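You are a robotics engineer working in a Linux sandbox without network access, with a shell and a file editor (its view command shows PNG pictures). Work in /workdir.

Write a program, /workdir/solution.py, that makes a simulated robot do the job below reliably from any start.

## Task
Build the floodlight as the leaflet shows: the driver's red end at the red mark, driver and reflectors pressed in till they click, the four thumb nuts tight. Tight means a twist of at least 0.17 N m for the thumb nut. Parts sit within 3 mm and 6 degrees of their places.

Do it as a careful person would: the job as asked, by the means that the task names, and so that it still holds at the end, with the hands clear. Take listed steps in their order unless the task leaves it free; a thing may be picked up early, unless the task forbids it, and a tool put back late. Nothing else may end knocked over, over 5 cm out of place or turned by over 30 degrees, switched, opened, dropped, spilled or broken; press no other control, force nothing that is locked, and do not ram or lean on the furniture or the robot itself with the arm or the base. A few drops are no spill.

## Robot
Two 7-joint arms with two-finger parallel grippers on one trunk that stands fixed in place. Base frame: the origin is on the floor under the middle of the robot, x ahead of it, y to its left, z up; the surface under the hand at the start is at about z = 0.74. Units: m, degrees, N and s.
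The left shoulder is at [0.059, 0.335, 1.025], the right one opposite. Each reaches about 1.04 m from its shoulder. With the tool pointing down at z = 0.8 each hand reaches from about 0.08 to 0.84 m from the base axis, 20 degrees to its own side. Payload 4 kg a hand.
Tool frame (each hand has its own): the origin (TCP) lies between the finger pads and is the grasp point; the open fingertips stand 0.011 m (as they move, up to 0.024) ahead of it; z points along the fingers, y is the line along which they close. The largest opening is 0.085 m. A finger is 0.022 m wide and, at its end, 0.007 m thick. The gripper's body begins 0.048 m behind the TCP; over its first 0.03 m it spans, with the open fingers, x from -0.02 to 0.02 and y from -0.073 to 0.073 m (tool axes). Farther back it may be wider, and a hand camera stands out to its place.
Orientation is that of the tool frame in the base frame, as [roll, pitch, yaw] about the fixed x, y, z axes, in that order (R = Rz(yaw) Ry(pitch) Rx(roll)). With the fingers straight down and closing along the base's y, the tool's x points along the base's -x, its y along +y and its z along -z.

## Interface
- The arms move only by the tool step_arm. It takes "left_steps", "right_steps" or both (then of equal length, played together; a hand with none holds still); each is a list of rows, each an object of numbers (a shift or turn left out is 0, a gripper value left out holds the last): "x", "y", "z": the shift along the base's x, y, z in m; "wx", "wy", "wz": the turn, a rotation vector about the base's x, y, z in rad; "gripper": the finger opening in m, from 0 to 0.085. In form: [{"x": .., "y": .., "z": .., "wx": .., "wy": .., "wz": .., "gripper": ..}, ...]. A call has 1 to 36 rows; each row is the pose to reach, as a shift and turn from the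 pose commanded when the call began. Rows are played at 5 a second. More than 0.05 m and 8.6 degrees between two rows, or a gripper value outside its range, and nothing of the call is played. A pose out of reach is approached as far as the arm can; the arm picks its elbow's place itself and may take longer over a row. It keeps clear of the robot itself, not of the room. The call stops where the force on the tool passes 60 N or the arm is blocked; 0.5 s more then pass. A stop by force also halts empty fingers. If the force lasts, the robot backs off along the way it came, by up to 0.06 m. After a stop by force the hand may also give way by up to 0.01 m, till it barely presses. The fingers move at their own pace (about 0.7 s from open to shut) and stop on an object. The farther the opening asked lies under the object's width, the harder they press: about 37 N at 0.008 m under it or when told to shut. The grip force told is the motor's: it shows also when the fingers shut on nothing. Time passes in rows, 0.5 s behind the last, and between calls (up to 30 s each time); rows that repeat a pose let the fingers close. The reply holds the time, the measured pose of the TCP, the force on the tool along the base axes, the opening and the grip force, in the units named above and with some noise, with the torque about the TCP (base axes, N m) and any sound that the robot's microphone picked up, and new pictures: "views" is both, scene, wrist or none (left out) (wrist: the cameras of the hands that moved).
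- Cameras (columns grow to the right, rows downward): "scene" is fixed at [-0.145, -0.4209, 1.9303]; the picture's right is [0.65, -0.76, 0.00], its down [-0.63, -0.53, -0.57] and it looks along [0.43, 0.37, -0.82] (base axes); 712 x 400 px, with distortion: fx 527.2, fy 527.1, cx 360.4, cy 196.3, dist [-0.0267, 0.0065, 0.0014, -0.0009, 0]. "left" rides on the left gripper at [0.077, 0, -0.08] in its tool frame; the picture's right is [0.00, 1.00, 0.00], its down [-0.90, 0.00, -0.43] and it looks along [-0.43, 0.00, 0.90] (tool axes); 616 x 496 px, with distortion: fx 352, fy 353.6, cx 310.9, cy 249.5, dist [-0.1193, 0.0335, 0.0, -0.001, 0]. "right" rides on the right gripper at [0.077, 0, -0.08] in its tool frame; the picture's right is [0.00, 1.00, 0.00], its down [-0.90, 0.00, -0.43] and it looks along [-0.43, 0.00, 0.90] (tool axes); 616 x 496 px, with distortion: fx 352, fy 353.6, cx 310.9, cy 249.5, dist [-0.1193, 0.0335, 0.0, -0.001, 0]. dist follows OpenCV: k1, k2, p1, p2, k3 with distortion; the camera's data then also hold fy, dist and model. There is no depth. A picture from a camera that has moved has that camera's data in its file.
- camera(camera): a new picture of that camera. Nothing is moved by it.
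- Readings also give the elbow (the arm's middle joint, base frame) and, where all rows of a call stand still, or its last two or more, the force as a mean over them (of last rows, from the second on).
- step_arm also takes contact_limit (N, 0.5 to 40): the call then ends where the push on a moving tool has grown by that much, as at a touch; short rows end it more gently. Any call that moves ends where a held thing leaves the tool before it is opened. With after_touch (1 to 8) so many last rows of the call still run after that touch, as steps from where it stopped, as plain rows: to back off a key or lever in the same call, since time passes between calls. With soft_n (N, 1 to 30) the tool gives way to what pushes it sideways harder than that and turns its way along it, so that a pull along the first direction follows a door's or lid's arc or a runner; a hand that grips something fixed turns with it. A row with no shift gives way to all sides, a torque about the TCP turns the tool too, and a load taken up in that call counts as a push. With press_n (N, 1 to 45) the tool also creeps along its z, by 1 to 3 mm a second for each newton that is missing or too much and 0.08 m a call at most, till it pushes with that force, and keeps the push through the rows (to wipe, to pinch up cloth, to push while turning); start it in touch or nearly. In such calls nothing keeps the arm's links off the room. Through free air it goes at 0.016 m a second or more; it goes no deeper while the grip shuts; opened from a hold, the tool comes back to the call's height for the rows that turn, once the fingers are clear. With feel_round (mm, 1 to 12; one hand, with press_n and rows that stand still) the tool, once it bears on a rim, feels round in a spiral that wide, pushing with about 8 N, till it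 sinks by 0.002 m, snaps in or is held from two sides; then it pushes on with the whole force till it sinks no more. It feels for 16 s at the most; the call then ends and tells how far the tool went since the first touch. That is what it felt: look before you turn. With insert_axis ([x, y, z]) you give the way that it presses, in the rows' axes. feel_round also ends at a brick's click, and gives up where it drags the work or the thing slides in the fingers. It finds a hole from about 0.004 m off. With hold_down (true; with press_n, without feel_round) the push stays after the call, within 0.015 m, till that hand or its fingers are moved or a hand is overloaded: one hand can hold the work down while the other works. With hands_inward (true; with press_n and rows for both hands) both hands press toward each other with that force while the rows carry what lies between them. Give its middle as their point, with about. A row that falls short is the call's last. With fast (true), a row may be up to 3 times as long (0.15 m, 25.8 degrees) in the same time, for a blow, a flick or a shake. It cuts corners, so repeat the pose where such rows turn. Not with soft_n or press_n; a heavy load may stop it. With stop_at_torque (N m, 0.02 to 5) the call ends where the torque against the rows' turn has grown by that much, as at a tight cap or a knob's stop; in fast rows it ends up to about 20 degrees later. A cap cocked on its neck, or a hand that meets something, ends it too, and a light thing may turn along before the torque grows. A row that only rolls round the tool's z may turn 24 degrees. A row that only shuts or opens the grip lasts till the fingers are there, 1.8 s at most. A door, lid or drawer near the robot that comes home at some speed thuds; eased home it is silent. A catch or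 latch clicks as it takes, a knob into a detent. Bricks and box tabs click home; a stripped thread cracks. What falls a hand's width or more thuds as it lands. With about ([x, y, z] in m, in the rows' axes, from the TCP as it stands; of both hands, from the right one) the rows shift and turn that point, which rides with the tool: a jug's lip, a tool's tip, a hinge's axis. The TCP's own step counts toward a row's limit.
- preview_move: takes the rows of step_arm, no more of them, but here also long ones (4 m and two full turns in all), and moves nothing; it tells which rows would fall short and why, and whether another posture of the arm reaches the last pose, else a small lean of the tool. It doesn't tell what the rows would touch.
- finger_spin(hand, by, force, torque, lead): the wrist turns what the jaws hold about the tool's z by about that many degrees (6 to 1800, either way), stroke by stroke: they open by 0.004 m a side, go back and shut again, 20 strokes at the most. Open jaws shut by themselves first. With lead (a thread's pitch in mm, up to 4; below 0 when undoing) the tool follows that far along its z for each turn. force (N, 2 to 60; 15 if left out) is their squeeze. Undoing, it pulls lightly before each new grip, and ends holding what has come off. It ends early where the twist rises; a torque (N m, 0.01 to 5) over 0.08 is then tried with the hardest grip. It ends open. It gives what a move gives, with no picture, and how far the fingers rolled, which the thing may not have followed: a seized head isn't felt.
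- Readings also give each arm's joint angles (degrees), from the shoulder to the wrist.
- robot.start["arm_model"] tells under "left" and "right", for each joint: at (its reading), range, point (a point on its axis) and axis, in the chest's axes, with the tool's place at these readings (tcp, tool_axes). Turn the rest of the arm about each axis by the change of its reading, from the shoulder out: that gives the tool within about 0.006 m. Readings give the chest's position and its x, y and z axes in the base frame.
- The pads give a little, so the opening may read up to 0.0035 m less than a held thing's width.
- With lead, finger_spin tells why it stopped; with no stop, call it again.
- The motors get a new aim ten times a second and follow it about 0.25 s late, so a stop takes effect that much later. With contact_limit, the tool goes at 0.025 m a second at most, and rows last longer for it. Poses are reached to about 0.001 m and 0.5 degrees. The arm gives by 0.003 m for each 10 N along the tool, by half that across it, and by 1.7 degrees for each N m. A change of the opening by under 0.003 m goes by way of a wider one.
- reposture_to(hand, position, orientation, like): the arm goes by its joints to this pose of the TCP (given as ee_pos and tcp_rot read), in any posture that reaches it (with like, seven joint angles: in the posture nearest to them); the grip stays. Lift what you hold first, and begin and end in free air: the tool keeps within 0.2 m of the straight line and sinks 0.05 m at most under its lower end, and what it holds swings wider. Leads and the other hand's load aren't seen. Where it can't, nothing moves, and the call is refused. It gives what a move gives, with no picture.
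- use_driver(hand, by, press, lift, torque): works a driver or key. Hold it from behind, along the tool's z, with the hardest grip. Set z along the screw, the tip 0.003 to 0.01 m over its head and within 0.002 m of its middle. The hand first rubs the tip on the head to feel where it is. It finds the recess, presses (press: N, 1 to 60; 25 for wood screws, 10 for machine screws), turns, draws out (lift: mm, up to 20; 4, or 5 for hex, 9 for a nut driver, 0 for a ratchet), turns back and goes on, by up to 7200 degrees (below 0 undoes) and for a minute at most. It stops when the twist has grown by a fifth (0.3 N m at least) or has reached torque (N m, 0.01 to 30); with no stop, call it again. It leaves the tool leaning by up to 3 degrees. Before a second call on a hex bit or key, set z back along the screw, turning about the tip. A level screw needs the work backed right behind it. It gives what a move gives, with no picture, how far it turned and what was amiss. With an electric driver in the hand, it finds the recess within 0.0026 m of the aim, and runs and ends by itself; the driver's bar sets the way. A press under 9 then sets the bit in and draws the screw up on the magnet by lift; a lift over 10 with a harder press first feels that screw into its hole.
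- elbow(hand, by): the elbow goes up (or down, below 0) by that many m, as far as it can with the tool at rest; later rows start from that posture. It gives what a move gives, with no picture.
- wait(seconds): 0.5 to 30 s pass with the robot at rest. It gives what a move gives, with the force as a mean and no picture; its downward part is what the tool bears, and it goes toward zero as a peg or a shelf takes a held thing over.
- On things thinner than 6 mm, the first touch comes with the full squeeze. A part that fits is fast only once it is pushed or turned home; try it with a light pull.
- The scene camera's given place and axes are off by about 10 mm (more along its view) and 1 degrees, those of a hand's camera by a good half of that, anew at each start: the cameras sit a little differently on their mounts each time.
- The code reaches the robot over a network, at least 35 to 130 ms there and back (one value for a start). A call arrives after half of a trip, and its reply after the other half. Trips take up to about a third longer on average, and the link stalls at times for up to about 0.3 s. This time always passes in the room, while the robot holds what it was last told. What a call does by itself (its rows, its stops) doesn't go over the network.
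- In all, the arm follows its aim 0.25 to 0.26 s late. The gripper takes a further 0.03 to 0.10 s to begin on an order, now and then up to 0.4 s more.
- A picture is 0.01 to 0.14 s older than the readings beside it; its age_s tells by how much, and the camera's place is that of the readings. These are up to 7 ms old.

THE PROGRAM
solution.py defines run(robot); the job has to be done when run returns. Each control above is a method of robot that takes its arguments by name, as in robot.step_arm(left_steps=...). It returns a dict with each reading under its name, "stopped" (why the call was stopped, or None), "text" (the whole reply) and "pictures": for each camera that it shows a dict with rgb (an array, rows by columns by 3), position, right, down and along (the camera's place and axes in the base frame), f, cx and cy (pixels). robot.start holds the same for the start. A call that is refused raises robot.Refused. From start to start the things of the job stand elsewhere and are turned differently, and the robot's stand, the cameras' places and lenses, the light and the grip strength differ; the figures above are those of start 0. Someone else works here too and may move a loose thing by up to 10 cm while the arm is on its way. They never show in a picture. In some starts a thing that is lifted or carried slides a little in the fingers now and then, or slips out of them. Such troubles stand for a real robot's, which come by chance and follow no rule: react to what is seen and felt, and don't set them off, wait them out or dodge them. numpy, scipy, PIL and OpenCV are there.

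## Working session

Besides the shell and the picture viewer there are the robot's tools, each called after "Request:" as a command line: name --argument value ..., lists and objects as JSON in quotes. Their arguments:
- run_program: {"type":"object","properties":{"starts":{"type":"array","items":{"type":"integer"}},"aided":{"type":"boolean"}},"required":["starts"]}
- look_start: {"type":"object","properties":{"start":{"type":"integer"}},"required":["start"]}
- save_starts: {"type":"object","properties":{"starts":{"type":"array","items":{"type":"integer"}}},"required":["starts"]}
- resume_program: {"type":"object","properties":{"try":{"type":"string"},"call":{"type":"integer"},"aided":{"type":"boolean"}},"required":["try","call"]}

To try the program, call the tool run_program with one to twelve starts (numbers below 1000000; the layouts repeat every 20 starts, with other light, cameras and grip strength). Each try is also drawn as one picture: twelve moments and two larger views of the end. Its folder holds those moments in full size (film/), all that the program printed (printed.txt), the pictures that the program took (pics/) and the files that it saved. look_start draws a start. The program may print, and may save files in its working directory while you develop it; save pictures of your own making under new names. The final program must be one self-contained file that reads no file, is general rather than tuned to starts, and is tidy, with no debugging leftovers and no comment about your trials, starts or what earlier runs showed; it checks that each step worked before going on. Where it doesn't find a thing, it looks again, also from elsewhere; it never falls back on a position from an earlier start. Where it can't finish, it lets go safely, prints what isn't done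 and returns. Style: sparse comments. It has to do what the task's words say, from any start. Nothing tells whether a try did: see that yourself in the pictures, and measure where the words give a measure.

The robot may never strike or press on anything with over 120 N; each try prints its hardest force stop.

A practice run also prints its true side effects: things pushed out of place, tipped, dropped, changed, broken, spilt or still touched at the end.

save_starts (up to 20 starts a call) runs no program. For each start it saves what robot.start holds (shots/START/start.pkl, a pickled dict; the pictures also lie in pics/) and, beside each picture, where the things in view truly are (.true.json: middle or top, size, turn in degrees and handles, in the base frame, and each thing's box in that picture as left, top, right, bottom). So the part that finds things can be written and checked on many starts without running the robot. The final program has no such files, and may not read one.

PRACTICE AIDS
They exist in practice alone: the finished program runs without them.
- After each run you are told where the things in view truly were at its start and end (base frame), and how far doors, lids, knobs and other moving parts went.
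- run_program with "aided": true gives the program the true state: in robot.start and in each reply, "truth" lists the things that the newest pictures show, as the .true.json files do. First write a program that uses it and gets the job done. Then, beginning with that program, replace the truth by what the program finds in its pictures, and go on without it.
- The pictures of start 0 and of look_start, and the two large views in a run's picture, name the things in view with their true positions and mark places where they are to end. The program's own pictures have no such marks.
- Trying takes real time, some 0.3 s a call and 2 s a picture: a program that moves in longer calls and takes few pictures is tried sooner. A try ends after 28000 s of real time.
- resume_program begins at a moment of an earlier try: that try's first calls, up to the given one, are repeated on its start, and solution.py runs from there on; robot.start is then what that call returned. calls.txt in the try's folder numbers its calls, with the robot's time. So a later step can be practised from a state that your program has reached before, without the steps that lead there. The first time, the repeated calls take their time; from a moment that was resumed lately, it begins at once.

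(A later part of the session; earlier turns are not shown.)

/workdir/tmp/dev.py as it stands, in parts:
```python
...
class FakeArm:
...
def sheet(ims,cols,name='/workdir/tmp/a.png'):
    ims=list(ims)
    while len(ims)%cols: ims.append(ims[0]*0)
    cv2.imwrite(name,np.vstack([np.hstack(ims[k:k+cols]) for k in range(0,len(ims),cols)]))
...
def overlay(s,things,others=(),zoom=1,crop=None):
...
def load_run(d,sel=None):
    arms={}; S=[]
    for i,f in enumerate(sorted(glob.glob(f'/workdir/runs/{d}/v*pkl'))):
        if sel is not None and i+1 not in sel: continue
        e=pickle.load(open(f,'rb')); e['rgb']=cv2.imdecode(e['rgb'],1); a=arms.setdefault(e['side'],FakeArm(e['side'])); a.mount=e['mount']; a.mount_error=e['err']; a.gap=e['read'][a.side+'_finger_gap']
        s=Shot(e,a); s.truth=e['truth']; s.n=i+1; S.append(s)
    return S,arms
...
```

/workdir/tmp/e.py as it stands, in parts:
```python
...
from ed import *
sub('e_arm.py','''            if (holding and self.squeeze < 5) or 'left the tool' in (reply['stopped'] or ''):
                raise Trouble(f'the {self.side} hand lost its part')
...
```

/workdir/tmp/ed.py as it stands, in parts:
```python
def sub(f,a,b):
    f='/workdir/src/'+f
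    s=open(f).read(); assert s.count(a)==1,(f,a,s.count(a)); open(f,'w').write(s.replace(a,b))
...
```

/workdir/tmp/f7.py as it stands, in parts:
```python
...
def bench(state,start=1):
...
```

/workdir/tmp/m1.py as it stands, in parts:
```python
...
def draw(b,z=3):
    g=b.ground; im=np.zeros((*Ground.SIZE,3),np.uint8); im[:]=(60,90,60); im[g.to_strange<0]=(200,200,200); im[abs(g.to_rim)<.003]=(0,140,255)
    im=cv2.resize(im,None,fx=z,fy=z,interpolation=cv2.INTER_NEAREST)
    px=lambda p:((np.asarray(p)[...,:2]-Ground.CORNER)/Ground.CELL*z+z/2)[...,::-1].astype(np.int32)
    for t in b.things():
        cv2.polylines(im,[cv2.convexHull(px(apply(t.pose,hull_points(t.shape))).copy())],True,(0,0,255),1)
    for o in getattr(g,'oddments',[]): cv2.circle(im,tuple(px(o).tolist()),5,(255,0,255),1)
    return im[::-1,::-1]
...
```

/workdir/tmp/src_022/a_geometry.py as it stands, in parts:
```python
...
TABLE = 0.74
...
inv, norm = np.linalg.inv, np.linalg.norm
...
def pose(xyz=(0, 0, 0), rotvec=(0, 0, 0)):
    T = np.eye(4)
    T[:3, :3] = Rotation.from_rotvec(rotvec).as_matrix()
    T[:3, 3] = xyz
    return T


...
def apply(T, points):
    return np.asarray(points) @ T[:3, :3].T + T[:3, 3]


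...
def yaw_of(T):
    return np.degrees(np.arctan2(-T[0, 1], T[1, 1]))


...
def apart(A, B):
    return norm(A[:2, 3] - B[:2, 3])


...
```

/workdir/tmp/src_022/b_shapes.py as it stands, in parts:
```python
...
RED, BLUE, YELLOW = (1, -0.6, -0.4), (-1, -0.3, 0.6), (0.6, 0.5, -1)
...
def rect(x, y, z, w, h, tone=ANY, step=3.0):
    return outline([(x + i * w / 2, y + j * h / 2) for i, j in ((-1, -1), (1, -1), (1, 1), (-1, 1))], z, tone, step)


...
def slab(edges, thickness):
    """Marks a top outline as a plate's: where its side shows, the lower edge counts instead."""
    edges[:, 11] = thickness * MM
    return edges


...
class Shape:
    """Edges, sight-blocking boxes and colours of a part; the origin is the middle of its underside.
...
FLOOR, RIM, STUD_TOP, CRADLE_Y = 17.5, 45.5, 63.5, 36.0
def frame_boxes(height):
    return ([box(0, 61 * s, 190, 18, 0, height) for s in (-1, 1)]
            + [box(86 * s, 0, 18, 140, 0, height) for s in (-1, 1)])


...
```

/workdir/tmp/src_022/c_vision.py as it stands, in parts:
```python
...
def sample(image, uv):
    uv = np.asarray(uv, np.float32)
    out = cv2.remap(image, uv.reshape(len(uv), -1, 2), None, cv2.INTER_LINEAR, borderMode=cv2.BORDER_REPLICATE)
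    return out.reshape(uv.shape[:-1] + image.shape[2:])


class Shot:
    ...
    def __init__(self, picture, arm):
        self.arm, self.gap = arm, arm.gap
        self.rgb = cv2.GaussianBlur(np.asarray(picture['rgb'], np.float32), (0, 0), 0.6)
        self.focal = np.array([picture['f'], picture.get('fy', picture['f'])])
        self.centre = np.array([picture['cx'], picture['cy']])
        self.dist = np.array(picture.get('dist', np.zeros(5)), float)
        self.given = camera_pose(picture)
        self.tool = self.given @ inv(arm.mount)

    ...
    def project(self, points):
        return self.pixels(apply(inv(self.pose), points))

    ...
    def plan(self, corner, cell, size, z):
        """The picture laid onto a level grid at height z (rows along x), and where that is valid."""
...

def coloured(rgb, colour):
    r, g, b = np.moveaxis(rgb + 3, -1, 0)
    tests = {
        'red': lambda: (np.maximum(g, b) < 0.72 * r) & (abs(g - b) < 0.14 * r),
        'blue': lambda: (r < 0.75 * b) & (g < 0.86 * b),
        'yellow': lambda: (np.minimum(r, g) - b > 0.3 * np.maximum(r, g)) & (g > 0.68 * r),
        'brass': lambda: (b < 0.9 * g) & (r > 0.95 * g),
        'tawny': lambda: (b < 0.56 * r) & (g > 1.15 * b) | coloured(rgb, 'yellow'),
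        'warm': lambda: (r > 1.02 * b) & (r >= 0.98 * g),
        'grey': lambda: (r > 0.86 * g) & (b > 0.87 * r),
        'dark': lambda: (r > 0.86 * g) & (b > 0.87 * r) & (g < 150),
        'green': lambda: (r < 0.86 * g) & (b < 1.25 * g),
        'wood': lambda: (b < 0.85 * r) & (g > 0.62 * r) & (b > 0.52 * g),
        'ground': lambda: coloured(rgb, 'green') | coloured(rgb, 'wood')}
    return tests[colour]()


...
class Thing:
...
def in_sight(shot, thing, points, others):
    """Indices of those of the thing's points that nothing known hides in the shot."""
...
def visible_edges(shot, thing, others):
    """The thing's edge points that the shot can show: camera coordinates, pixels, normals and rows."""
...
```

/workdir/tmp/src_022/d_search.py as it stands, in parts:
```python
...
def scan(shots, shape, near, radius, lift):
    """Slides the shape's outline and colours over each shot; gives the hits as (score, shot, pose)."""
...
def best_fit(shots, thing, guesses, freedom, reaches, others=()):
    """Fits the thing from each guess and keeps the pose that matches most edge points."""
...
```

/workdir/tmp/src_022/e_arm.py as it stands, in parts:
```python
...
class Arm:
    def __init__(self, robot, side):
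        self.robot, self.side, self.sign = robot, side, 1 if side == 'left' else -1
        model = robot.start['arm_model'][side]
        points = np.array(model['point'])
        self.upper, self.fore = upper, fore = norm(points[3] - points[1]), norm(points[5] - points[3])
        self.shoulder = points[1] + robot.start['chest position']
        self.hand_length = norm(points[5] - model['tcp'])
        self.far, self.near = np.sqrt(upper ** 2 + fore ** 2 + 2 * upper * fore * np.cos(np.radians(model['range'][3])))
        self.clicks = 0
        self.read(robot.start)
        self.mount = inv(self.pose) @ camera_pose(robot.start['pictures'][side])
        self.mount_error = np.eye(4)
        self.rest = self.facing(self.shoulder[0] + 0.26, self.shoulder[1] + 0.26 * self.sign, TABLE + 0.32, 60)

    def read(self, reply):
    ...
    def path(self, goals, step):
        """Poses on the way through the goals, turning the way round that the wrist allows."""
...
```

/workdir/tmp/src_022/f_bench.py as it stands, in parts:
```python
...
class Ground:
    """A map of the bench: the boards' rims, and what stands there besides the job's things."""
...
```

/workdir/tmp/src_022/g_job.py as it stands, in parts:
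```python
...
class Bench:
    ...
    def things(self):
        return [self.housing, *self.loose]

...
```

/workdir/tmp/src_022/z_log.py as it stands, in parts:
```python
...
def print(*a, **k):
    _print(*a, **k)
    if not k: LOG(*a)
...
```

```bash
cd /workdir; cat tmp/f7.py tmp/m1.py tmp/s.sh tmp/calls.py tmp/ed.py; cat tmp/dev.py
```

```text
import sys,time; sys.path.insert(0,'/workdir/tmp')
from f1 import *
import base64,zlib
def bench(state,start=1):
    class R: pass
    R.start=pickle.load(open(f'/workdir/shots/{start}/start.pkl','rb'))
    b=Builder(R); st=pickle.loads(zlib.decompress(base64.b64decode(open(state).read())))
    b.housing=Thing(HOUSING,st['H']); b.loose=[Thing(globals()[n],p) for n,p in st['loose']]
    for n,seat in st['built']:
        t=Thing(globals()[n],st['H']@seat); t.seat=seat; b.built.append(t); b.housing.shape=joined(b.housing.shape,t.shape,seat)
    b.ground=Ground.__new__(Ground); b.ground.__dict__={k:v.astype(float) for k,v in st['ground'].items()}
    return b
if __name__=='__main__':
    b=bench('/workdir/runs/020_start21/state281.txt'); t=[t for t in b.loose if t.overturned][0]; t0=time.time()
    G=sorted(b.awkward_grips(STEPS[1],t),key=lambda o:o[0]); print(time.time()-t0,len(G))
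    for c,a,T,p in G[:8]: print(round(c,1),a.side,round(yaw_of(T)),round(tilt_of(T@DOWN)),best_lean(inv(T)@p),apply(inv(T)@p,STEPS[1].waist)*1000,round(b.clearance(T,.052,[t])*1000,1))
import sys; sys.path.insert(0,'/workdir/tmp')
from f7 import *
def draw(b,z=3):
    g=b.ground; im=np.zeros((*Ground.SIZE,3),np.uint8); im[:]=(60,90,60); im[g.to_strange<0]=(200,200,200); im[abs(g.to_rim)<.003]=(0,140,255)
    im=cv2.resize(im,None,fx=z,fy=z,interpolation=cv2.INTER_NEAREST)
    px=lambda p:((np.asarray(p)[...,:2]-Ground.CORNER)/Ground.CELL*z+z/2)[...,::-1].astype(np.int32)
    for t in b.things():
        cv2.polylines(im,[cv2.convexHull(px(apply(t.pose,hull_points(t.shape))).copy())],True,(0,0,255),1)
    for o in getattr(g,'oddments',[]): cv2.circle(im,tuple(px(o).tolist()),5,(255,0,255),1)
    return im[::-1,::-1]
if __name__=='__main__':
    b=bench('/workdir/runs/022_start36/state452.txt',16); t=[t for t in b.loose if t.shape is MODULE][0]; st=STEPS[1]
    for turn in (0,90,180,270):
        T=t.pose@at(yaw=turn)@st.holds[0]; P=apply(T,hand_points(st.opening)); print(turn,round(yaw_of(T)),b.ground.clearance(P),distance_to(b.housing,P).min(),[b.strain(a,T,st.opening,[t]) for a in b.arms])
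    sheet([draw(bench('/workdir/runs/022_start36/state52.txt',16))[100:],draw(b)[100:]],1)
#!/bin/bash
# summary of runs
for d in /workdir/runs/$1_*; do echo "== $(basename $d)"; grep -v -E "cand|stage|   fallen" $d/log.txt | awk '
/^(driver|LED|reflector|seal|cover|thumb)/ {cur=$0; shown=0; next}
function show(){ if(!shown&&cur){print "["cur"]"; shown=1}; print substr($0,1,190)}
/^  held/ {if($3<0.62) show(); next}
/^  (seen|before|seated)/ {if($2<0.68) show(); next}
/^  housing/ {if($2<0.52) show(); next}
/^  grasp cost/ {if($3>1.5) show(); next}
/^  pressed/ {if($2==5) show(); next}
/^  thread True/ {next}
/^  spun/ {if($3<0.55) show(); next}
/heard: snap/ {next}
/twist at the wrist/ {next}
/^(init|fine|stock|  gap)/ {next}
/twists/ {tw=tw" "$(NF-3)$(NF-2)$(NF-1)NF-2; sq=$NF; next}
{show()}
END {print "twists" tw, "grip", sq}'; done
import re,ast,numpy as np
def calls(d):
    out=[]
    for l in open(f'/workdir/runs/{d}/calls_full.txt'):
        m=re.match(r'(\d+) ([\d.]+) (\w+) (\w+) (\{.*?\}) (\[.*?\]) (\[.*?\]) (\[.*?\]) (\[.*?\]) (\S+) (\S+) (\[.*?\]) (.*)',l)
        if not m: continue
        g=m.groups(); e=ast.literal_eval
        try: kw=e(g[4])
        except Exception: kw={}
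        out.append(dict(n=int(g[0]),t=float(g[1]),k=g[2],side=g[3],kw=kw,pos=np.array(e(g[5])),rot=np.array(e(g[6])),f=np.array(e(g[7])),m=np.array(e(g[8])),gap=float(g[9]),sq=float(g[10]),j=np.array(e(g[11])),rest=g[12]))
    return out
def show(d,a,b):
    np.set_printoptions(suppress=True,linewidth=200)
    for c in calls(d):
        if a<=c['n']<=b: print(c['n'],c['t'],c['k'][:6],c['side'][0],{k[-5:]:v for k,v in c['kw'].items() if k!='hand'},(c['pos']*1000).round(1),c['rot'],c['f'],c['m'][2],round(c['gap']*1000,1),c['sq'],c['rest'][:50].replace('None []',''))
if __name__=='__main__':
    import sys; show(sys.argv[1],int(sys.argv[2]),int(sys.argv[3]))
def sub(f,a,b):
    f='/workdir/src/'+f
    s=open(f).read(); assert s.count(a)==1,(f,a,s.count(a)); open(f,'w').write(s.replace(a,b))
def between(f,a,b,new):
    f='/workdir/src/'+f
    s=open(f).read(); i=s.index(a); j=s.index(b,i+1); open(f,'w').write(s[:i]+new+s[j:])
import glob,pickle,types,sys
for _f in sorted(glob.glob('/workdir/src/[a-y]_*.py')): exec(compile(open(_f).read(),_f,'exec'))
class FakeArm:
    def __init__(s,side='left',err=None):
        s.side=side; s.gap=.085; s.mount=np.eye(4); s.mount[:3]=np.c_[[0,1,0],[-.9026,0,-.4305],[-.4305,0,.9026],[.077,0,-.08]]
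        s.mount_error=np.eye(4) if err is None else pose(err[:3]*1e-3,err[3:6]*1e-3); s.held=None
def shot(f,arm):
    d=pickle.load(open(f,'rb')); arm.gap=d['read'][arm.side+'_finger_gap']; return Shot(d,arm)
def files(r): return sorted(glob.glob(f'/workdir/runs/{r:03d}_*/v*pkl'))
def bgr(s): return s.rgb.clip(0,255).astype(np.uint8)[:,:,::-1].copy()
def sheet(ims,cols,name='/workdir/tmp/a.png'):
    ims=list(ims)
    while len(ims)%cols: ims.append(ims[0]*0)
    cv2.imwrite(name,np.vstack([np.hstack(ims[k:k+cols]) for k in range(0,len(ims),cols)]))
np.set_printoptions(suppress=True,linewidth=170,precision=2)
def overlay(s,things,others=(),zoom=1,crop=None):
    im=cv2.resize(bgr(s),None,fx=zoom,fy=zoom,interpolation=cv2.INTER_CUBIC); allp=[]
    for t in things:
        l,uv,n,e=visible_edges(s,t,others)
        if len(uv)<1: continue
        m,st=find_edges(s,uv,n,e,2.0); allp.append(uv)
        for p,a,b in zip(uv,m,st): cv2.circle(im,tuple((((p+.5)*zoom-.5)*16).round().astype(int)),int(10+4*zoom),(0,255,0) if b>2.5 and abs(a)<1 else (255,0,255),-1,cv2.LINE_AA,4)
    if crop:
        c=(np.vstack(allp).mean(0) if allp else np.array([308,248]))*zoom
        im=cv2.getRectSubPix(im,crop,tuple(c.round()))
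    return im
def load_run(d,sel=None):
    arms={}; S=[]
    for i,f in enumerate(sorted(glob.glob(f'/workdir/runs/{d}/v*pkl'))):
        if sel is not None and i+1 not in sel: continue
        e=pickle.load(open(f,'rb')); e['rgb']=cv2.imdecode(e['rgb'],1); a=arms.setdefault(e['side'],FakeArm(e['side'])); a.mount=e['mount']; a.mount_error=e['err']; a.gap=e['read'][a.side+'_finger_gap']
        s=Shot(e,a); s.truth=e['truth']; s.n=i+1; S.append(s)
    return S,arms
NAMES={'floodlight housing':HOUSING,'led module':MODULE,'seal frame':SEAL,'glazed cover':COVER,'led driver':DRIVER,'reflector cup':CUP,'thumb nut':NUT}
def true_things(start):
    T={}
    import json
    for c in ('scene','left','right'):
        for t in json.load(open(f'/workdir/shots/{start%20}/pics/000_{c}.true.json'))['things']:
            if t['name'] in NAMES:
                th=Thing(NAMES[t['name']],at(*t['centre'],t['yaw'])@at(0,-.014*(t['name']=='floodlight housing'),-t['size'][2]/2)); th.tilt=t['tilt']; T[tuple(t['centre'])]=th
    return list(T.values())
```

```bash
cd /workdir && cat tmp/f1.py | head -30; ls -d runs/02[0-2]_* runs/01[7-9]_*; cat > tmp/m2.py <<'E'
import sys; sys.path.insert(0,'/workdir/tmp')
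from m1 import *
import os,re
def states(d): return sorted(glob.glob(f'/workdir/runs/{d}/state*.txt'),key=lambda f:int(re.findall(r'\d+',f)[-1]))
def load(d,sel,state=None):
    state=state or states(d)[0]; start=int(d.split('start')[1])%20
    b=bench(state,start); st=pickle.loads(zlib.decompress(base64.b64decode(open(state).read())))
    S,arms=load_run(d,sel)
    for side,(m,e) in zip(('left','right'),st['arms']):
        if side in arms: arms[side].mount_error=e
    return b,S
def mosaic(S,z=TABLE+.004,cell=.002):
    size=tuple(int(s*Ground.CELL/cell) for s in Ground.SIZE); out=np.zeros((*size,3),np.float32); best=np.full(size,9.)
    xy=np.moveaxis(np.indices(size),0,-1)*cell+Ground.CORNER
    for s in S:
        p,v=s.plan(Ground.CORNER,cell,size,z); d=norm(xy-s.pose[:2,3],axis=-1); v&=d<best; out[v]=p[v]; best[v]=d[v]
    return out.clip(0,255).astype(np.uint8)[::-1,::-1,::-1]
if __name__=='__main__':
    ims=[]
    for d in sys.argv[1:]:
        b,S=load(d,range(1,13)); b.ground=Ground(S,b.things())
        ims+=[mosaic(S),draw(b,2)]
    sheet(ims,2)
E
python3 tmp/m2.py 022_start36 022_start33 022_start35
```

```text
import sys; sys.path.insert(0,'/workdir/tmp')
import dev
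from dev import *
import re,ast
dev.LOG=lambda *a:None
def fallen():
    out=[]
    for f in sorted(glob.glob('/workdir/runs/018_*/log.txt')):
        for l in open(f):
            m=re.match(r'FALLEN (.*?) (\[.*?\]) (\S+) (\S+) (\[.*?\]) (\d+)',l)
            if m: out.append(dict(d=f.split('/')[3],name=m.group(1),c=np.array(ast.literal_eval(m.group(2))),yaw=float(m.group(3)),tilt=float(m.group(4)),z=ast.literal_eval(m.group(5)),n=int(m.group(6))))
    return out
if __name__=='__main__':
    ims=[]
    for t in fallen():
        if t['tilt']>float(sys.argv[1]) and t['tilt']<=float(sys.argv[2]):
            for s in load_run(t['d'],range(t['n'],t['n']+3))[0]:
                im=cv2.resize(cv2.getRectSubPix(bgr(s),(110,110),tuple(s.project(t['c']))),None,fx=2.2,fy=2.2,interpolation=cv2.INTER_CUBIC)
                cv2.putText(im,f"{t['d'][-2:]} {s.n} {t['tilt']:.0f}",(2,14),0,.5,(0,0,255),1); ims.append(im)
    sheet(ims,6)
runs/017_start10
runs/017_start11
runs/017_start12
runs/017_start13
runs/017_start14
runs/017_start15
runs/017_start2
runs/017_start3
runs/017_start5
runs/017_start6
runs/017_start7
runs/017_start8
runs/018_start16
runs/018_start17
runs/018_start18
runs/018_start19
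runs/018_start20
runs/018_start21
runs/019_start21
runs/020_start21
runs/021_start22
runs/021_start23
runs/021_start24
runs/021_start25
runs/021_start26
runs/021_start27
runs/021_start28
runs/021_start29
runs/021_start30
runs/021_start31
runs/021_start34
runs/021_start39
runs/022_start32
runs/022_start33
runs/022_start35
runs/022_start36
runs/022_start37
runs/022_start38
runs/022_start40
runs/022_start41
runs/022_start47
runs/022_start48
```

View /workdir/tmp/a.png

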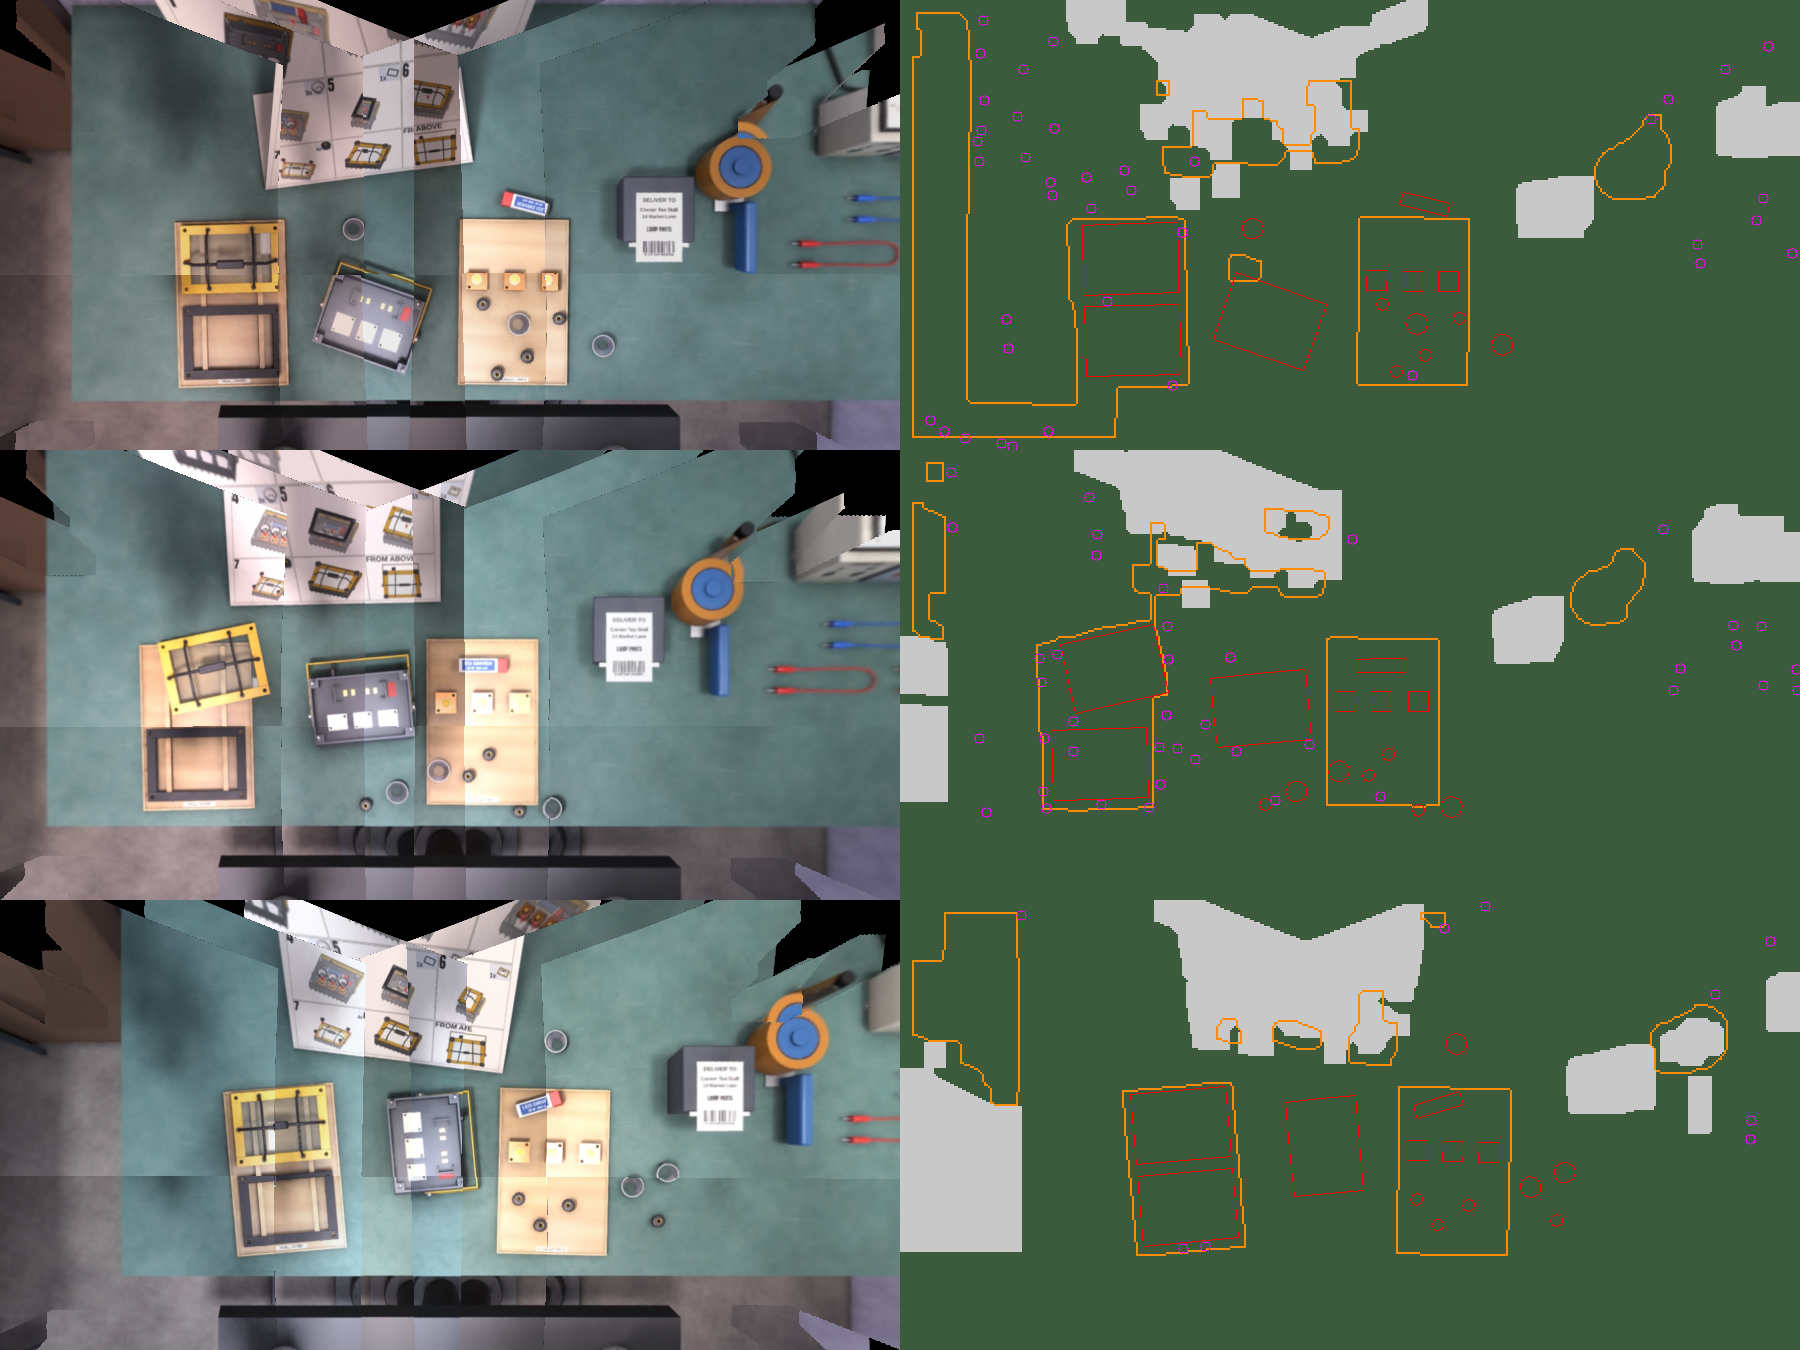

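```bash
cd /workdir && cat > tmp/m3.py <<'E'
from m2 import *
D=[d.split('/')[-1] for d in sorted(glob.glob('/workdir/runs/02[12]_*'))]
for d in D:
    if not states(d): continue
    b,S=load(d,range(1,13)); row=[]
    for side in ('left','right'):
        per=[];wood=[];grey=[]
        for s in S:
            if s.arm.side!=side: continue
            px=s.rgb[::4,::4].reshape(-1,3); g=px[coloured(px,'green')]; per.append(np.median(g/g[:,1:2],0))
            P=apply(b.housing.pose,rect(0,0,FLOOR,130,10,step=4)[:,:3]); uv=s.project(P); k=in_sight(s,b.housing,rect(0,0,FLOOR,130,10,step=4)[:,:3],())
            if len(k)>10: c=sample(s.rgb,uv[k]); grey.append(np.median(c/c[:,1:2],0))
        per=np.array(per); t=np.median(per,0); gr=np.median(grey,0) if grey else np.ones(3)*np.nan
        row+=[t[[0,2]],per.std(0)[[0,2]],gr[[0,2]],(gr/t)[[0,2]],'|']
    print(d[-2:],*row)
E
cd tmp && python3 m3.py
```

```text
22 [0.83 0.98] [0. 0.] [1.03 1.07] [1.25 1.1 ] | [0.76 1.  ] [0. 0.] [nan nan] [nan nan] |
23 [0.8  1.04] [0. 0.] [1.   1.15] [1.25 1.1 ] | [0.8  1.04] [0. 0.] [1.01 1.15] [1.26 1.1 ] |
24 [0.79 1.04] [0. 0.] [0.99 1.15] [1.26 1.1 ] | [0.77 1.05] [0. 0.] [nan nan] [nan nan] |
25 [0.76 1.1 ] [0. 0.] [0.94 1.21] [1.25 1.1 ] | [0.76 1.03] [0. 0.] [0.96 1.14] [1.26 1.11] |
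26 [0.77 1.02] [0. 0.] [0.97 1.12] [1.25 1.1 ] | [0.77 1.02] [0. 0.] [nan nan] [nan nan] |
29 [0.8  1.05] [0. 0.] [0.99 1.15] [1.24 1.1 ] | [0.8 1. ] [0.01 0.01] [1.   1.12] [1.25 1.12] |
30 [0.8  1.01] [0. 0.] [1.   1.11] [1.25 1.1 ] | [0.79 1.01] [0. 0.] [1.   1.11] [1.26 1.1 ] |
31 [0.77 1.02] [0. 0.] [0.98 1.11] [1.26 1.09] | [0.8  1.02] [0. 0.] [1.01 1.12] [1.26 1.1 ] |
34 [0.81 1.  ] [0. 0.] [1.01 1.1 ] [1.25 1.1 ] | [0.77 1.03] [0. 0.] [0.96 1.15] [1.25 1.11] |
39 [0.82 1.01] [0. 0.] [1.03 1.11] [1.26 1.1 ] | [0.79 1.02] [0. 0.] [1.   1.12] [1.26 1.1 ] |
32 [0.8  1.03] [0.01 0.  ] [1.   1.14] [1.25 1.11] | [0.76 1.06] [0. 0.] [0.96 1.18] [1.26 1.11] |
33 [0.84 1.01] [0. 0.] [1.05 1.12] [1.26 1.11] | [0.8  1.01] [0. 0.] [1.   1.11] [1.26 1.1 ] |
35 [0.78 1.03] [0.01 0.  ] [0.97 1.13] [1.25 1.09] | [0.81 0.98] [0.01 0.  ] [1.01 1.08] [1.25 1.1 ] |
36 [0.85 0.99] [0. 0.] [1.09 1.08] [1.28 1.09] | [0.79 1.02] [0. 0.] [1.01 1.12] [1.27 1.1 ] |
37 [0.78 1.04] [0. 0.] [0.98 1.15] [1.25 1.1 ] | [0.77 1.05] [0. 0.] [nan nan] [nan nan] |
38 [0.79 1.03] [0. 0.] [0.99 1.14] [1.25 1.1 ] | [0.79 1.02] [0. 0.] [0.99 1.13] [1.26 1.1 ] |
40 [0.79 1.02] [0. 0.] [1.   1.11] [1.26 1.09] | [0.77 1.02] [0. 0.] [0.98 1.12] [1.27 1.1 ] |
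41 [0.81 1.03] [0. 0.] [1.   1.13] [1.25 1.1 ] | [0.79 1.02] [0. 0.] [1.   1.13] [1.27 1.1 ] |
47 [0.79 1.03] [0. 0.] [0.98 1.15] [1.25 1.11] | [0.8  1.01] [0. 0.] [1.   1.13] [1.25 1.11] |
48 [0.83 1.  ] [0. 0.] [1.04 1.09] [1.26 1.08] | [0.78 1.02] [0. 0.] [0.99 1.12] [1.27 1.1 ] |
```

```bash
cd /workdir && python3 - <<'E'
import sys; sys.path.insert(0,'tmp')
from ed import *
sub('c_vision.py',"""        self.rgb = cv2.GaussianBlur(np.asarray(picture['rgb'], np.float32), (0, 0), 0.6)
""","""        self.rgb = cv2.GaussianBlur(np.float32(picture['rgb'] * arm.balance), (0, 0), 0.6)
""")
sub('c_vision.py',"""def coloured(rgb, colour):""","""def colour_balance(rgb):
    \"\"\"The gains that undo a camera's colour cast, judged by the green bench top.\"\"\"
    pixels = cv2.blur(np.float32(rgb), (5, 5)).reshape(-1, 3)
    r, g, b = pixels.T
    top = pixels[(r < 0.92 * g) & (b < 1.2 * g) & (g > 40) & (g < 220)]
    return (0.79, 1, 1.02) / np.median(top / top[:, 1:2], 0) if len(top) > 5000 else 1


def coloured(rgb, colour):""")
sub('e_arm.py',"""        self.mount_error = np.eye(4)
""","""        self.mount_error = np.eye(4)
        self.balance = colour_balance(robot.start['pictures'][side]['rgb'])
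""")
s=open('tmp/dev.py').read()
s=s.replace("s.held=None","s.held=None; s.balance=1")
s=s.replace("""    arms={}; S=[]
""","""    arms={}; S=[]
    for side in ('left','right'):
        F=sorted(glob.glob(f'/workdir/runs/{d}/v*{side}.pkl'))
        if F: arms[side]=FakeArm(side); arms[side].balance=colour_balance(cv2.imdecode(pickle.load(open(F[0],'rb'))['rgb'],1))
""")
open('tmp/dev.py','w').write(s)
E
cat > tmp/m4.py <<'E'
from m2 import *
for k in range(20):
    st=pickle.load(open(f'/workdir/shots/{k}/start.pkl','rb')); row=[]
    for side in ('left','right'):
        rgb=st['pictures'][side]['rgb']; px=cv2.blur(np.float32(rgb),(5,5)).reshape(-1,3); r,g,b=px.T
        m=(r<.92*g)&(b<1.2*g)&(g>40)&(g<220); t=px[m]; row+=[m.sum(),colour_balance(rgb),np.percentile(t[:,0]/t[:,1],[10,50,75,90])]
    print(k,*row)
import matplotlib
E
cd tmp; python3 m4.py 2>&1 | tail -24; python3 - <<'E'
import json
for k in (0,3,7):
  for t in json.load(open(f'/workdir/shots/{k}/pics/000_scene.true.json'))['things']:
    if not any(w in t['name'] for w in ('nut','cup','module')): print(k,t['name'],t['centre'],t['size'],t['yaw'])
E
```

```text
0 106073 [1.09 1.   0.94] [0.71 0.72 0.74 0.77] 168716 [1.03 1.   0.98] [0.75 0.77 0.78 0.79]
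1 91953 [0.99 1.   1.02] [0.77 0.8  0.81 0.83] 155206 [0.98 1.   1.04] [0.79 0.81 0.82 0.83]
2 114259 [1.01 1.   0.99] [0.76 0.78 0.79 0.81] 165353 [0.99 1.   0.97] [0.78 0.8  0.81 0.83]
3 99194 [0.93 1.   1.05] [0.83 0.85 0.86 0.88] 157150 [1.   1.   1.02] [0.77 0.79 0.8  0.81]
4 98961 [0.99 1.   1.01] [0.78 0.8  0.81 0.83] 176861 [0.99 1.   1.01] [0.78 0.8  0.81 0.82]
5 123177 [0.96 1.   1.02] [0.8  0.82 0.84 0.85] 158603 [0.99 1.   1.03] [0.78 0.8  0.81 0.82]
6 94353 [1.03 1.   0.99] [0.75 0.77 0.78 0.81] 158835 [1.05 1.   0.98] [0.73 0.75 0.76 0.79]
7 108105 [1.03 1.   0.97] [0.74 0.76 0.78 0.8 ] 169795 [1.02 1.   0.99] [0.76 0.77 0.79 0.8 ]
8 116001 [1.   1.   0.99] [0.77 0.79 0.8  0.82] 207296 [1.   1.   1.01] [0.77 0.79 0.8  0.81]
9 127711 [1.   1.   0.99] [0.76 0.79 0.8  0.82] 147836 [0.96 1.   1.04] [0.8  0.82 0.83 0.84]
10 106568 [1.02 1.   0.99] [0.75 0.77 0.79 0.81] 148803 [1.   1.   0.99] [0.78 0.79 0.8  0.81]
11 93965 [0.99 1.   1.02] [0.78 0.8  0.82 0.83] 169996 [1. 1. 1.] [0.77 0.79 0.8  0.82]
12 104481 [1.   1.   0.99] [0.76 0.79 0.8  0.82] 160763 [1.   1.   1.04] [0.77 0.79 0.8  0.81]
13 100951 [1.02 1.   0.99] [0.75 0.78 0.79 0.81] 161375 [1.   1.   1.02] [0.78 0.79 0.8  0.82]
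14 94564 [0.99 1.   1.02] [0.78 0.8  0.81 0.83] 175232 [1.06 1.   0.97] [0.73 0.74 0.76 0.77]
15 94069 [0.99 1.   1.01] [0.77 0.8  0.81 0.83] 166358 [0.98 1.   1.02] [0.78 0.81 0.82 0.83]
16 152259 [1.13 1.   0.93] [0.68 0.7  0.73 0.9 ] 165113 [1.05 1.   0.99] [0.73 0.75 0.76 0.78]
17 117582 [1.08 1.   0.96] [0.71 0.73 0.75 0.91] 177365 [1.01 1.   1.  ] [0.76 0.78 0.79 0.8 ]
18 124662 [0.98 1.   0.98] [0.78 0.8  0.81 0.83] 164155 [1.02 1.   0.96] [0.75 0.77 0.78 0.79]
19 106902 [0.99 1.   1.  ] [0.78 0.8  0.81 0.83] 150749 [1.03 1.   0.97] [0.75 0.77 0.78 0.79]
Traceback (most recent call last):
  File "/workdir/tmp/m4.py", line 8, in <module>
    import matplotlib
ModuleNotFoundError: No module named 'matplotlib'
0 floodlight housing [0.363, 0.185, 0.772] [0.206, 0.168, 0.064] 4.0
0 seal frame [0.342, 0.429, 0.76] [0.19, 0.14, 0.005] -75.0
0 glazed cover [0.501, 0.471, 0.778] [0.19, 0.14, 0.041] -75.0
0 led driver [0.373, -0.113, 0.758] [0.096, 0.026, 0.024] -99.0
0 address label [0.545, -0.395, 0.815] [0.076, 0.114, 0.0] -90.0
0 label feeder [0.571, -0.395, 0.777] [0.12, 0.118, 0.075] -90.0
3 floodlight housing [0.466, 0.202, 0.772] [0.206, 0.168, 0.064] -110.0
3 seal frame [0.326, 0.478, 0.76] [0.19, 0.14, 0.005] -79.0
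3 glazed cover [0.487, 0.509, 0.778] [0.19, 0.14, 0.041] -79.0
3 led driver [0.602, -0.055, 0.752] [0.096, 0.026, 0.024] 107.0
3 address label [0.545, -0.345, 0.815] [0.076, 0.114, 0.0] -90.0
3 floodlight leaflet [0.761, 0.201, 0.873] [0.42, 0.193, 0.265] -87.0
7 floodlight housing [0.542, 0.06, 0.772] [0.206, 0.168, 0.064] -19.0
7 seal frame [0.433, 0.338, 0.76] [0.19, 0.14, 0.005] -92.0
7 glazed cover [0.653, 0.394, 0.777] [0.19, 0.14, 0.041] 177.0
7 led driver [0.631, -0.254, 0.758] [0.096, 0.026, 0.024] 115.0
7 floodlight parts board [0.505, -0.215, 0.747] [0.22, 0.33, 0.014] -90.0
7 address label [0.645, -0.495, 0.815] [0.076, 0.114, 0.0] -90.0
```

```bash
cd /workdir && cat > tmp/m5.py <<'E'
from m2 import *
import dev
BOARD=Shape('board',(330,220,10),[slab(rect(0,0,10,330,220,RED,8),10)],frame_boxes(10)[:0],[('wood',rect(0,0,6,310,200,step=16)),('green',rect(0,0,0,350,240,step=16))],2,0)
D=[d.split('/')[-1] for d in sorted(glob.glob('/workdir/runs/02[12]_*'))]
ims=[]
for d in D:
    if not states(d): continue
    b,S=load(d,range(1,13)); t0=time.time()
    hits=sorted(scan(S,BOARD,None,0,0),key=lambda h:-h[0]); t1=time.time(); F=[]
    for sc,s,w in hits:
        if all(apart(w,f.pose)>.2 for f in F) and len(F)<3:
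            t=Thing(BOARD,w); r=best_fit(S,t,[w],(8,8,.2,.05,.05,3),(6,4,3,2,2),b.things()); F.append(t)
            print(d[-2:],round(sc,2),round(r[0],2),r[1],t.pose[:3,3]*1000,round(yaw_of(t.pose),1),'moved',round(apart(w,t.pose)*1000,1),round(t1-t0,1))
    if d[-2:] in('33','36'):
        s=max(S,key=lambda s:len(visible_edges(s,F[0],())[0])); ims.append(overlay(s,F[:1],b.things(),1.4))
        s=max(S,key=lambda s:len(visible_edges(s,F[1],())[0])); ims.append(overlay(s,F[1:2],b.things(),1.4))
sheet(ims,2)
E
cd tmp; python3 m5.py
```

```text
22 1.25 0.95 580 [474.96 512.18 739.92] -0.7 moved 1.6 1.4
22 1.19 0.89 509 [442.52 -80.87 739.83] 175.8 moved 1.4 1.4
22 0.69 0.28 110 [ 80.62 509.48 739.99] 0.1 moved 2.5 1.4
23 1.24 0.92 508 [392.08 -63.54 739.85] 177.9 moved 1.9 1.4
23 1.21 0.83 509 [399.82 492.87 740.12] 11.0 moved 2.6 1.4
23 0.61 0.07 28 [808.63 463.7  739.99] 9.0 moved 4.9 1.4
24 1.23 0.98 547 [488.02 -82.09 739.45] -0.1 moved 1.6 1.3
24 1.08 0.73 406 [482.41 494.79 739.93] 1.2 moved 1.7 1.3
24 0.71 0.06 37 [368.41 250.73 740.02] 13.2 moved 1.3 1.3
25 1.14 0.9 462 [455.08 -65.93 739.9 ] -0.0 moved 1.6 1.2
25 1.11 0.88 552 [457.07 499.11 739.89] 175.5 moved 1.6 1.2
25 0.67 0.38 133 [ 81.26 483.19 740.04] -179.9 moved 2.9 1.2
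26 1.11 0.99 632 [ 504.95 -114.28  739.89] 0.1 moved 1.4 1.2
26 1.04 0.94 496 [504.14 415.61 740.03] 0.0 moved 0.9 1.2
26 0.64 0.11 57 [433.91 156.86 739.99] 89.7 moved 2.7 1.2
29 1.26 0.86 553 [ 511.88 -219.8   740.  ] 2.5 moved 1.2 1.3
29 1.11 0.92 567 [513.35 371.72 739.7 ] 169.1 moved 1.4 1.3
29 0.59 0.04 16 [586.6  137.67 739.99] 82.0 moved 1.9 1.3
30 1.13 0.96 651 [ 399.81 -118.6   739.68] 1.5 moved 3.6 1.1
30 1.01 0.91 533 [381.15 428.17 739.62] 177.5 moved 0.8 1.1
30 0.72 0.22 121 [358.38 178.1  739.96] 177.4 moved 4.4 1.1
31 1.19 0.89 655 [ 405.29 -115.65  739.42] 0.1 moved 3.6 1.1
31 1.13 0.91 528 [392.6  416.97 739.66] 176.1 moved 2.0 1.1
31 0.73 0.23 117 [332.06 126.34 739.96] 1.6 moved 4.0 1.1
34 1.2 0.95 518 [504.15 -65.24 739.94] -0.0 moved 1.8 1.0
34 1.06 0.9 604 [481.88 484.45 740.04] 0.9 moved 1.4 1.0
34 0.57 0.09 50 [493.8  271.15 740.01] 67.4 moved 1.5 1.0
39 1.22 0.92 520 [412.35 -49.3  740.07] 177.3 moved 0.9 1.3
39 1.07 0.9 607 [400.63 509.41 740.38] 1.3 moved 1.1 1.3
39 0.66 0.03 13 [785.48 505.56 740.  ] 2.2 moved 6.9 1.3
32 1.22 0.88 484 [505.06 -65.82 740.04] -0.0 moved 2.0 1.3
32 1.05 0.87 550 [485.97 452.1  739.75] 0.4 moved 0.8 1.3
32 0.68 0.17 92 [471.66 191.6  739.98] 1.1 moved 1.7 1.3
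33 1.23 0.84 482 [454.72 -66.14 740.08] -0.1 moved 2.9 1.3
33 1.0 0.91 503 [445.16 503.88 739.93] 1.3 moved 2.4 1.3
33 0.65 0.12 68 [416.76 177.41 739.98] 4.6 moved 7.3 1.3
35 1.28 0.96 617 [ 455.31 -207.83  739.88] 178.7 moved 1.6 1.3
35 1.21 0.91 540 [459.29 328.91 739.66] 4.9 moved 2.1 1.3
35 0.72 0.35 127 [ 80.86 344.09 740.02] 0.0 moved 2.0 1.3
36 1.28 0.95 687 [ 395.59 -127.51  739.55] -0.6 moved 1.5 1.1
36 1.07 0.95 534 [392.45 434.8  739.96] 1.5 moved 2.0 1.1
36 0.64 0.04 24 [314.8  141.94 740.  ] 89.5 moved 8.8 1.1
37 1.32 0.91 523 [455.23 -15.39 739.87] 0.1 moved 1.4 1.5
37 0.96 0.86 536 [438.47 525.06 740.06] 5.7 moved 1.6 1.5
37 0.69 0.03 8 [808.41 506.28 740.  ] 6.4 moved 1.3 1.5
38 1.22 0.86 479 [454.38 -64.54 739.71] -0.0 moved 0.3 0.8
38 1.08 0.78 513 [473.17 514.97 740.41] 176.9 moved 1.3 0.8
38 0.65 0.08 51 [515.68 240.74 740.02] 84.9 moved 6.4 0.8
40 1.24 0.92 595 [403.75 -92.97 739.55] -0.3 moved 0.6 0.7
40 1.01 0.93 531 [415.8  448.91 739.63] 14.7 moved 1.8 0.7
40 0.64 0.04 15 [290.94 198.73 740.  ] 4.1 moved 3.3 0.7
41 1.28 0.87 636 [ 405.68 -115.62  740.  ] 0.0 moved 2.6 0.7
41 0.94 0.95 475 [397.41 464.48 740.1 ] 173.7 moved 2.0 0.7
41 0.59 0.12 64 [426.91 226.48 739.94] 124.5 moved 6.3 0.7
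47 1.33 0.95 609 [ 504.61 -215.17  740.16] 0.0 moved 1.1 0.7
47 1.09 0.87 538 [509.34 334.67 739.66] 177.7 moved 1.6 0.7
47 0.61 0.3 126 [132.01 333.49 740.12] 0.0 moved 1.2 0.7
48 1.3 0.93 592 [ 404.98 -214.94  739.95] 0.0 moved 1.6 0.7
48 1.15 0.95 580 [397.55 332.95 739.96] 177.1 moved 1.6 0.7
48 0.61 0.01 9 [361.71 538.65 740.  ] 1.7 moved 5.0 0.7
```

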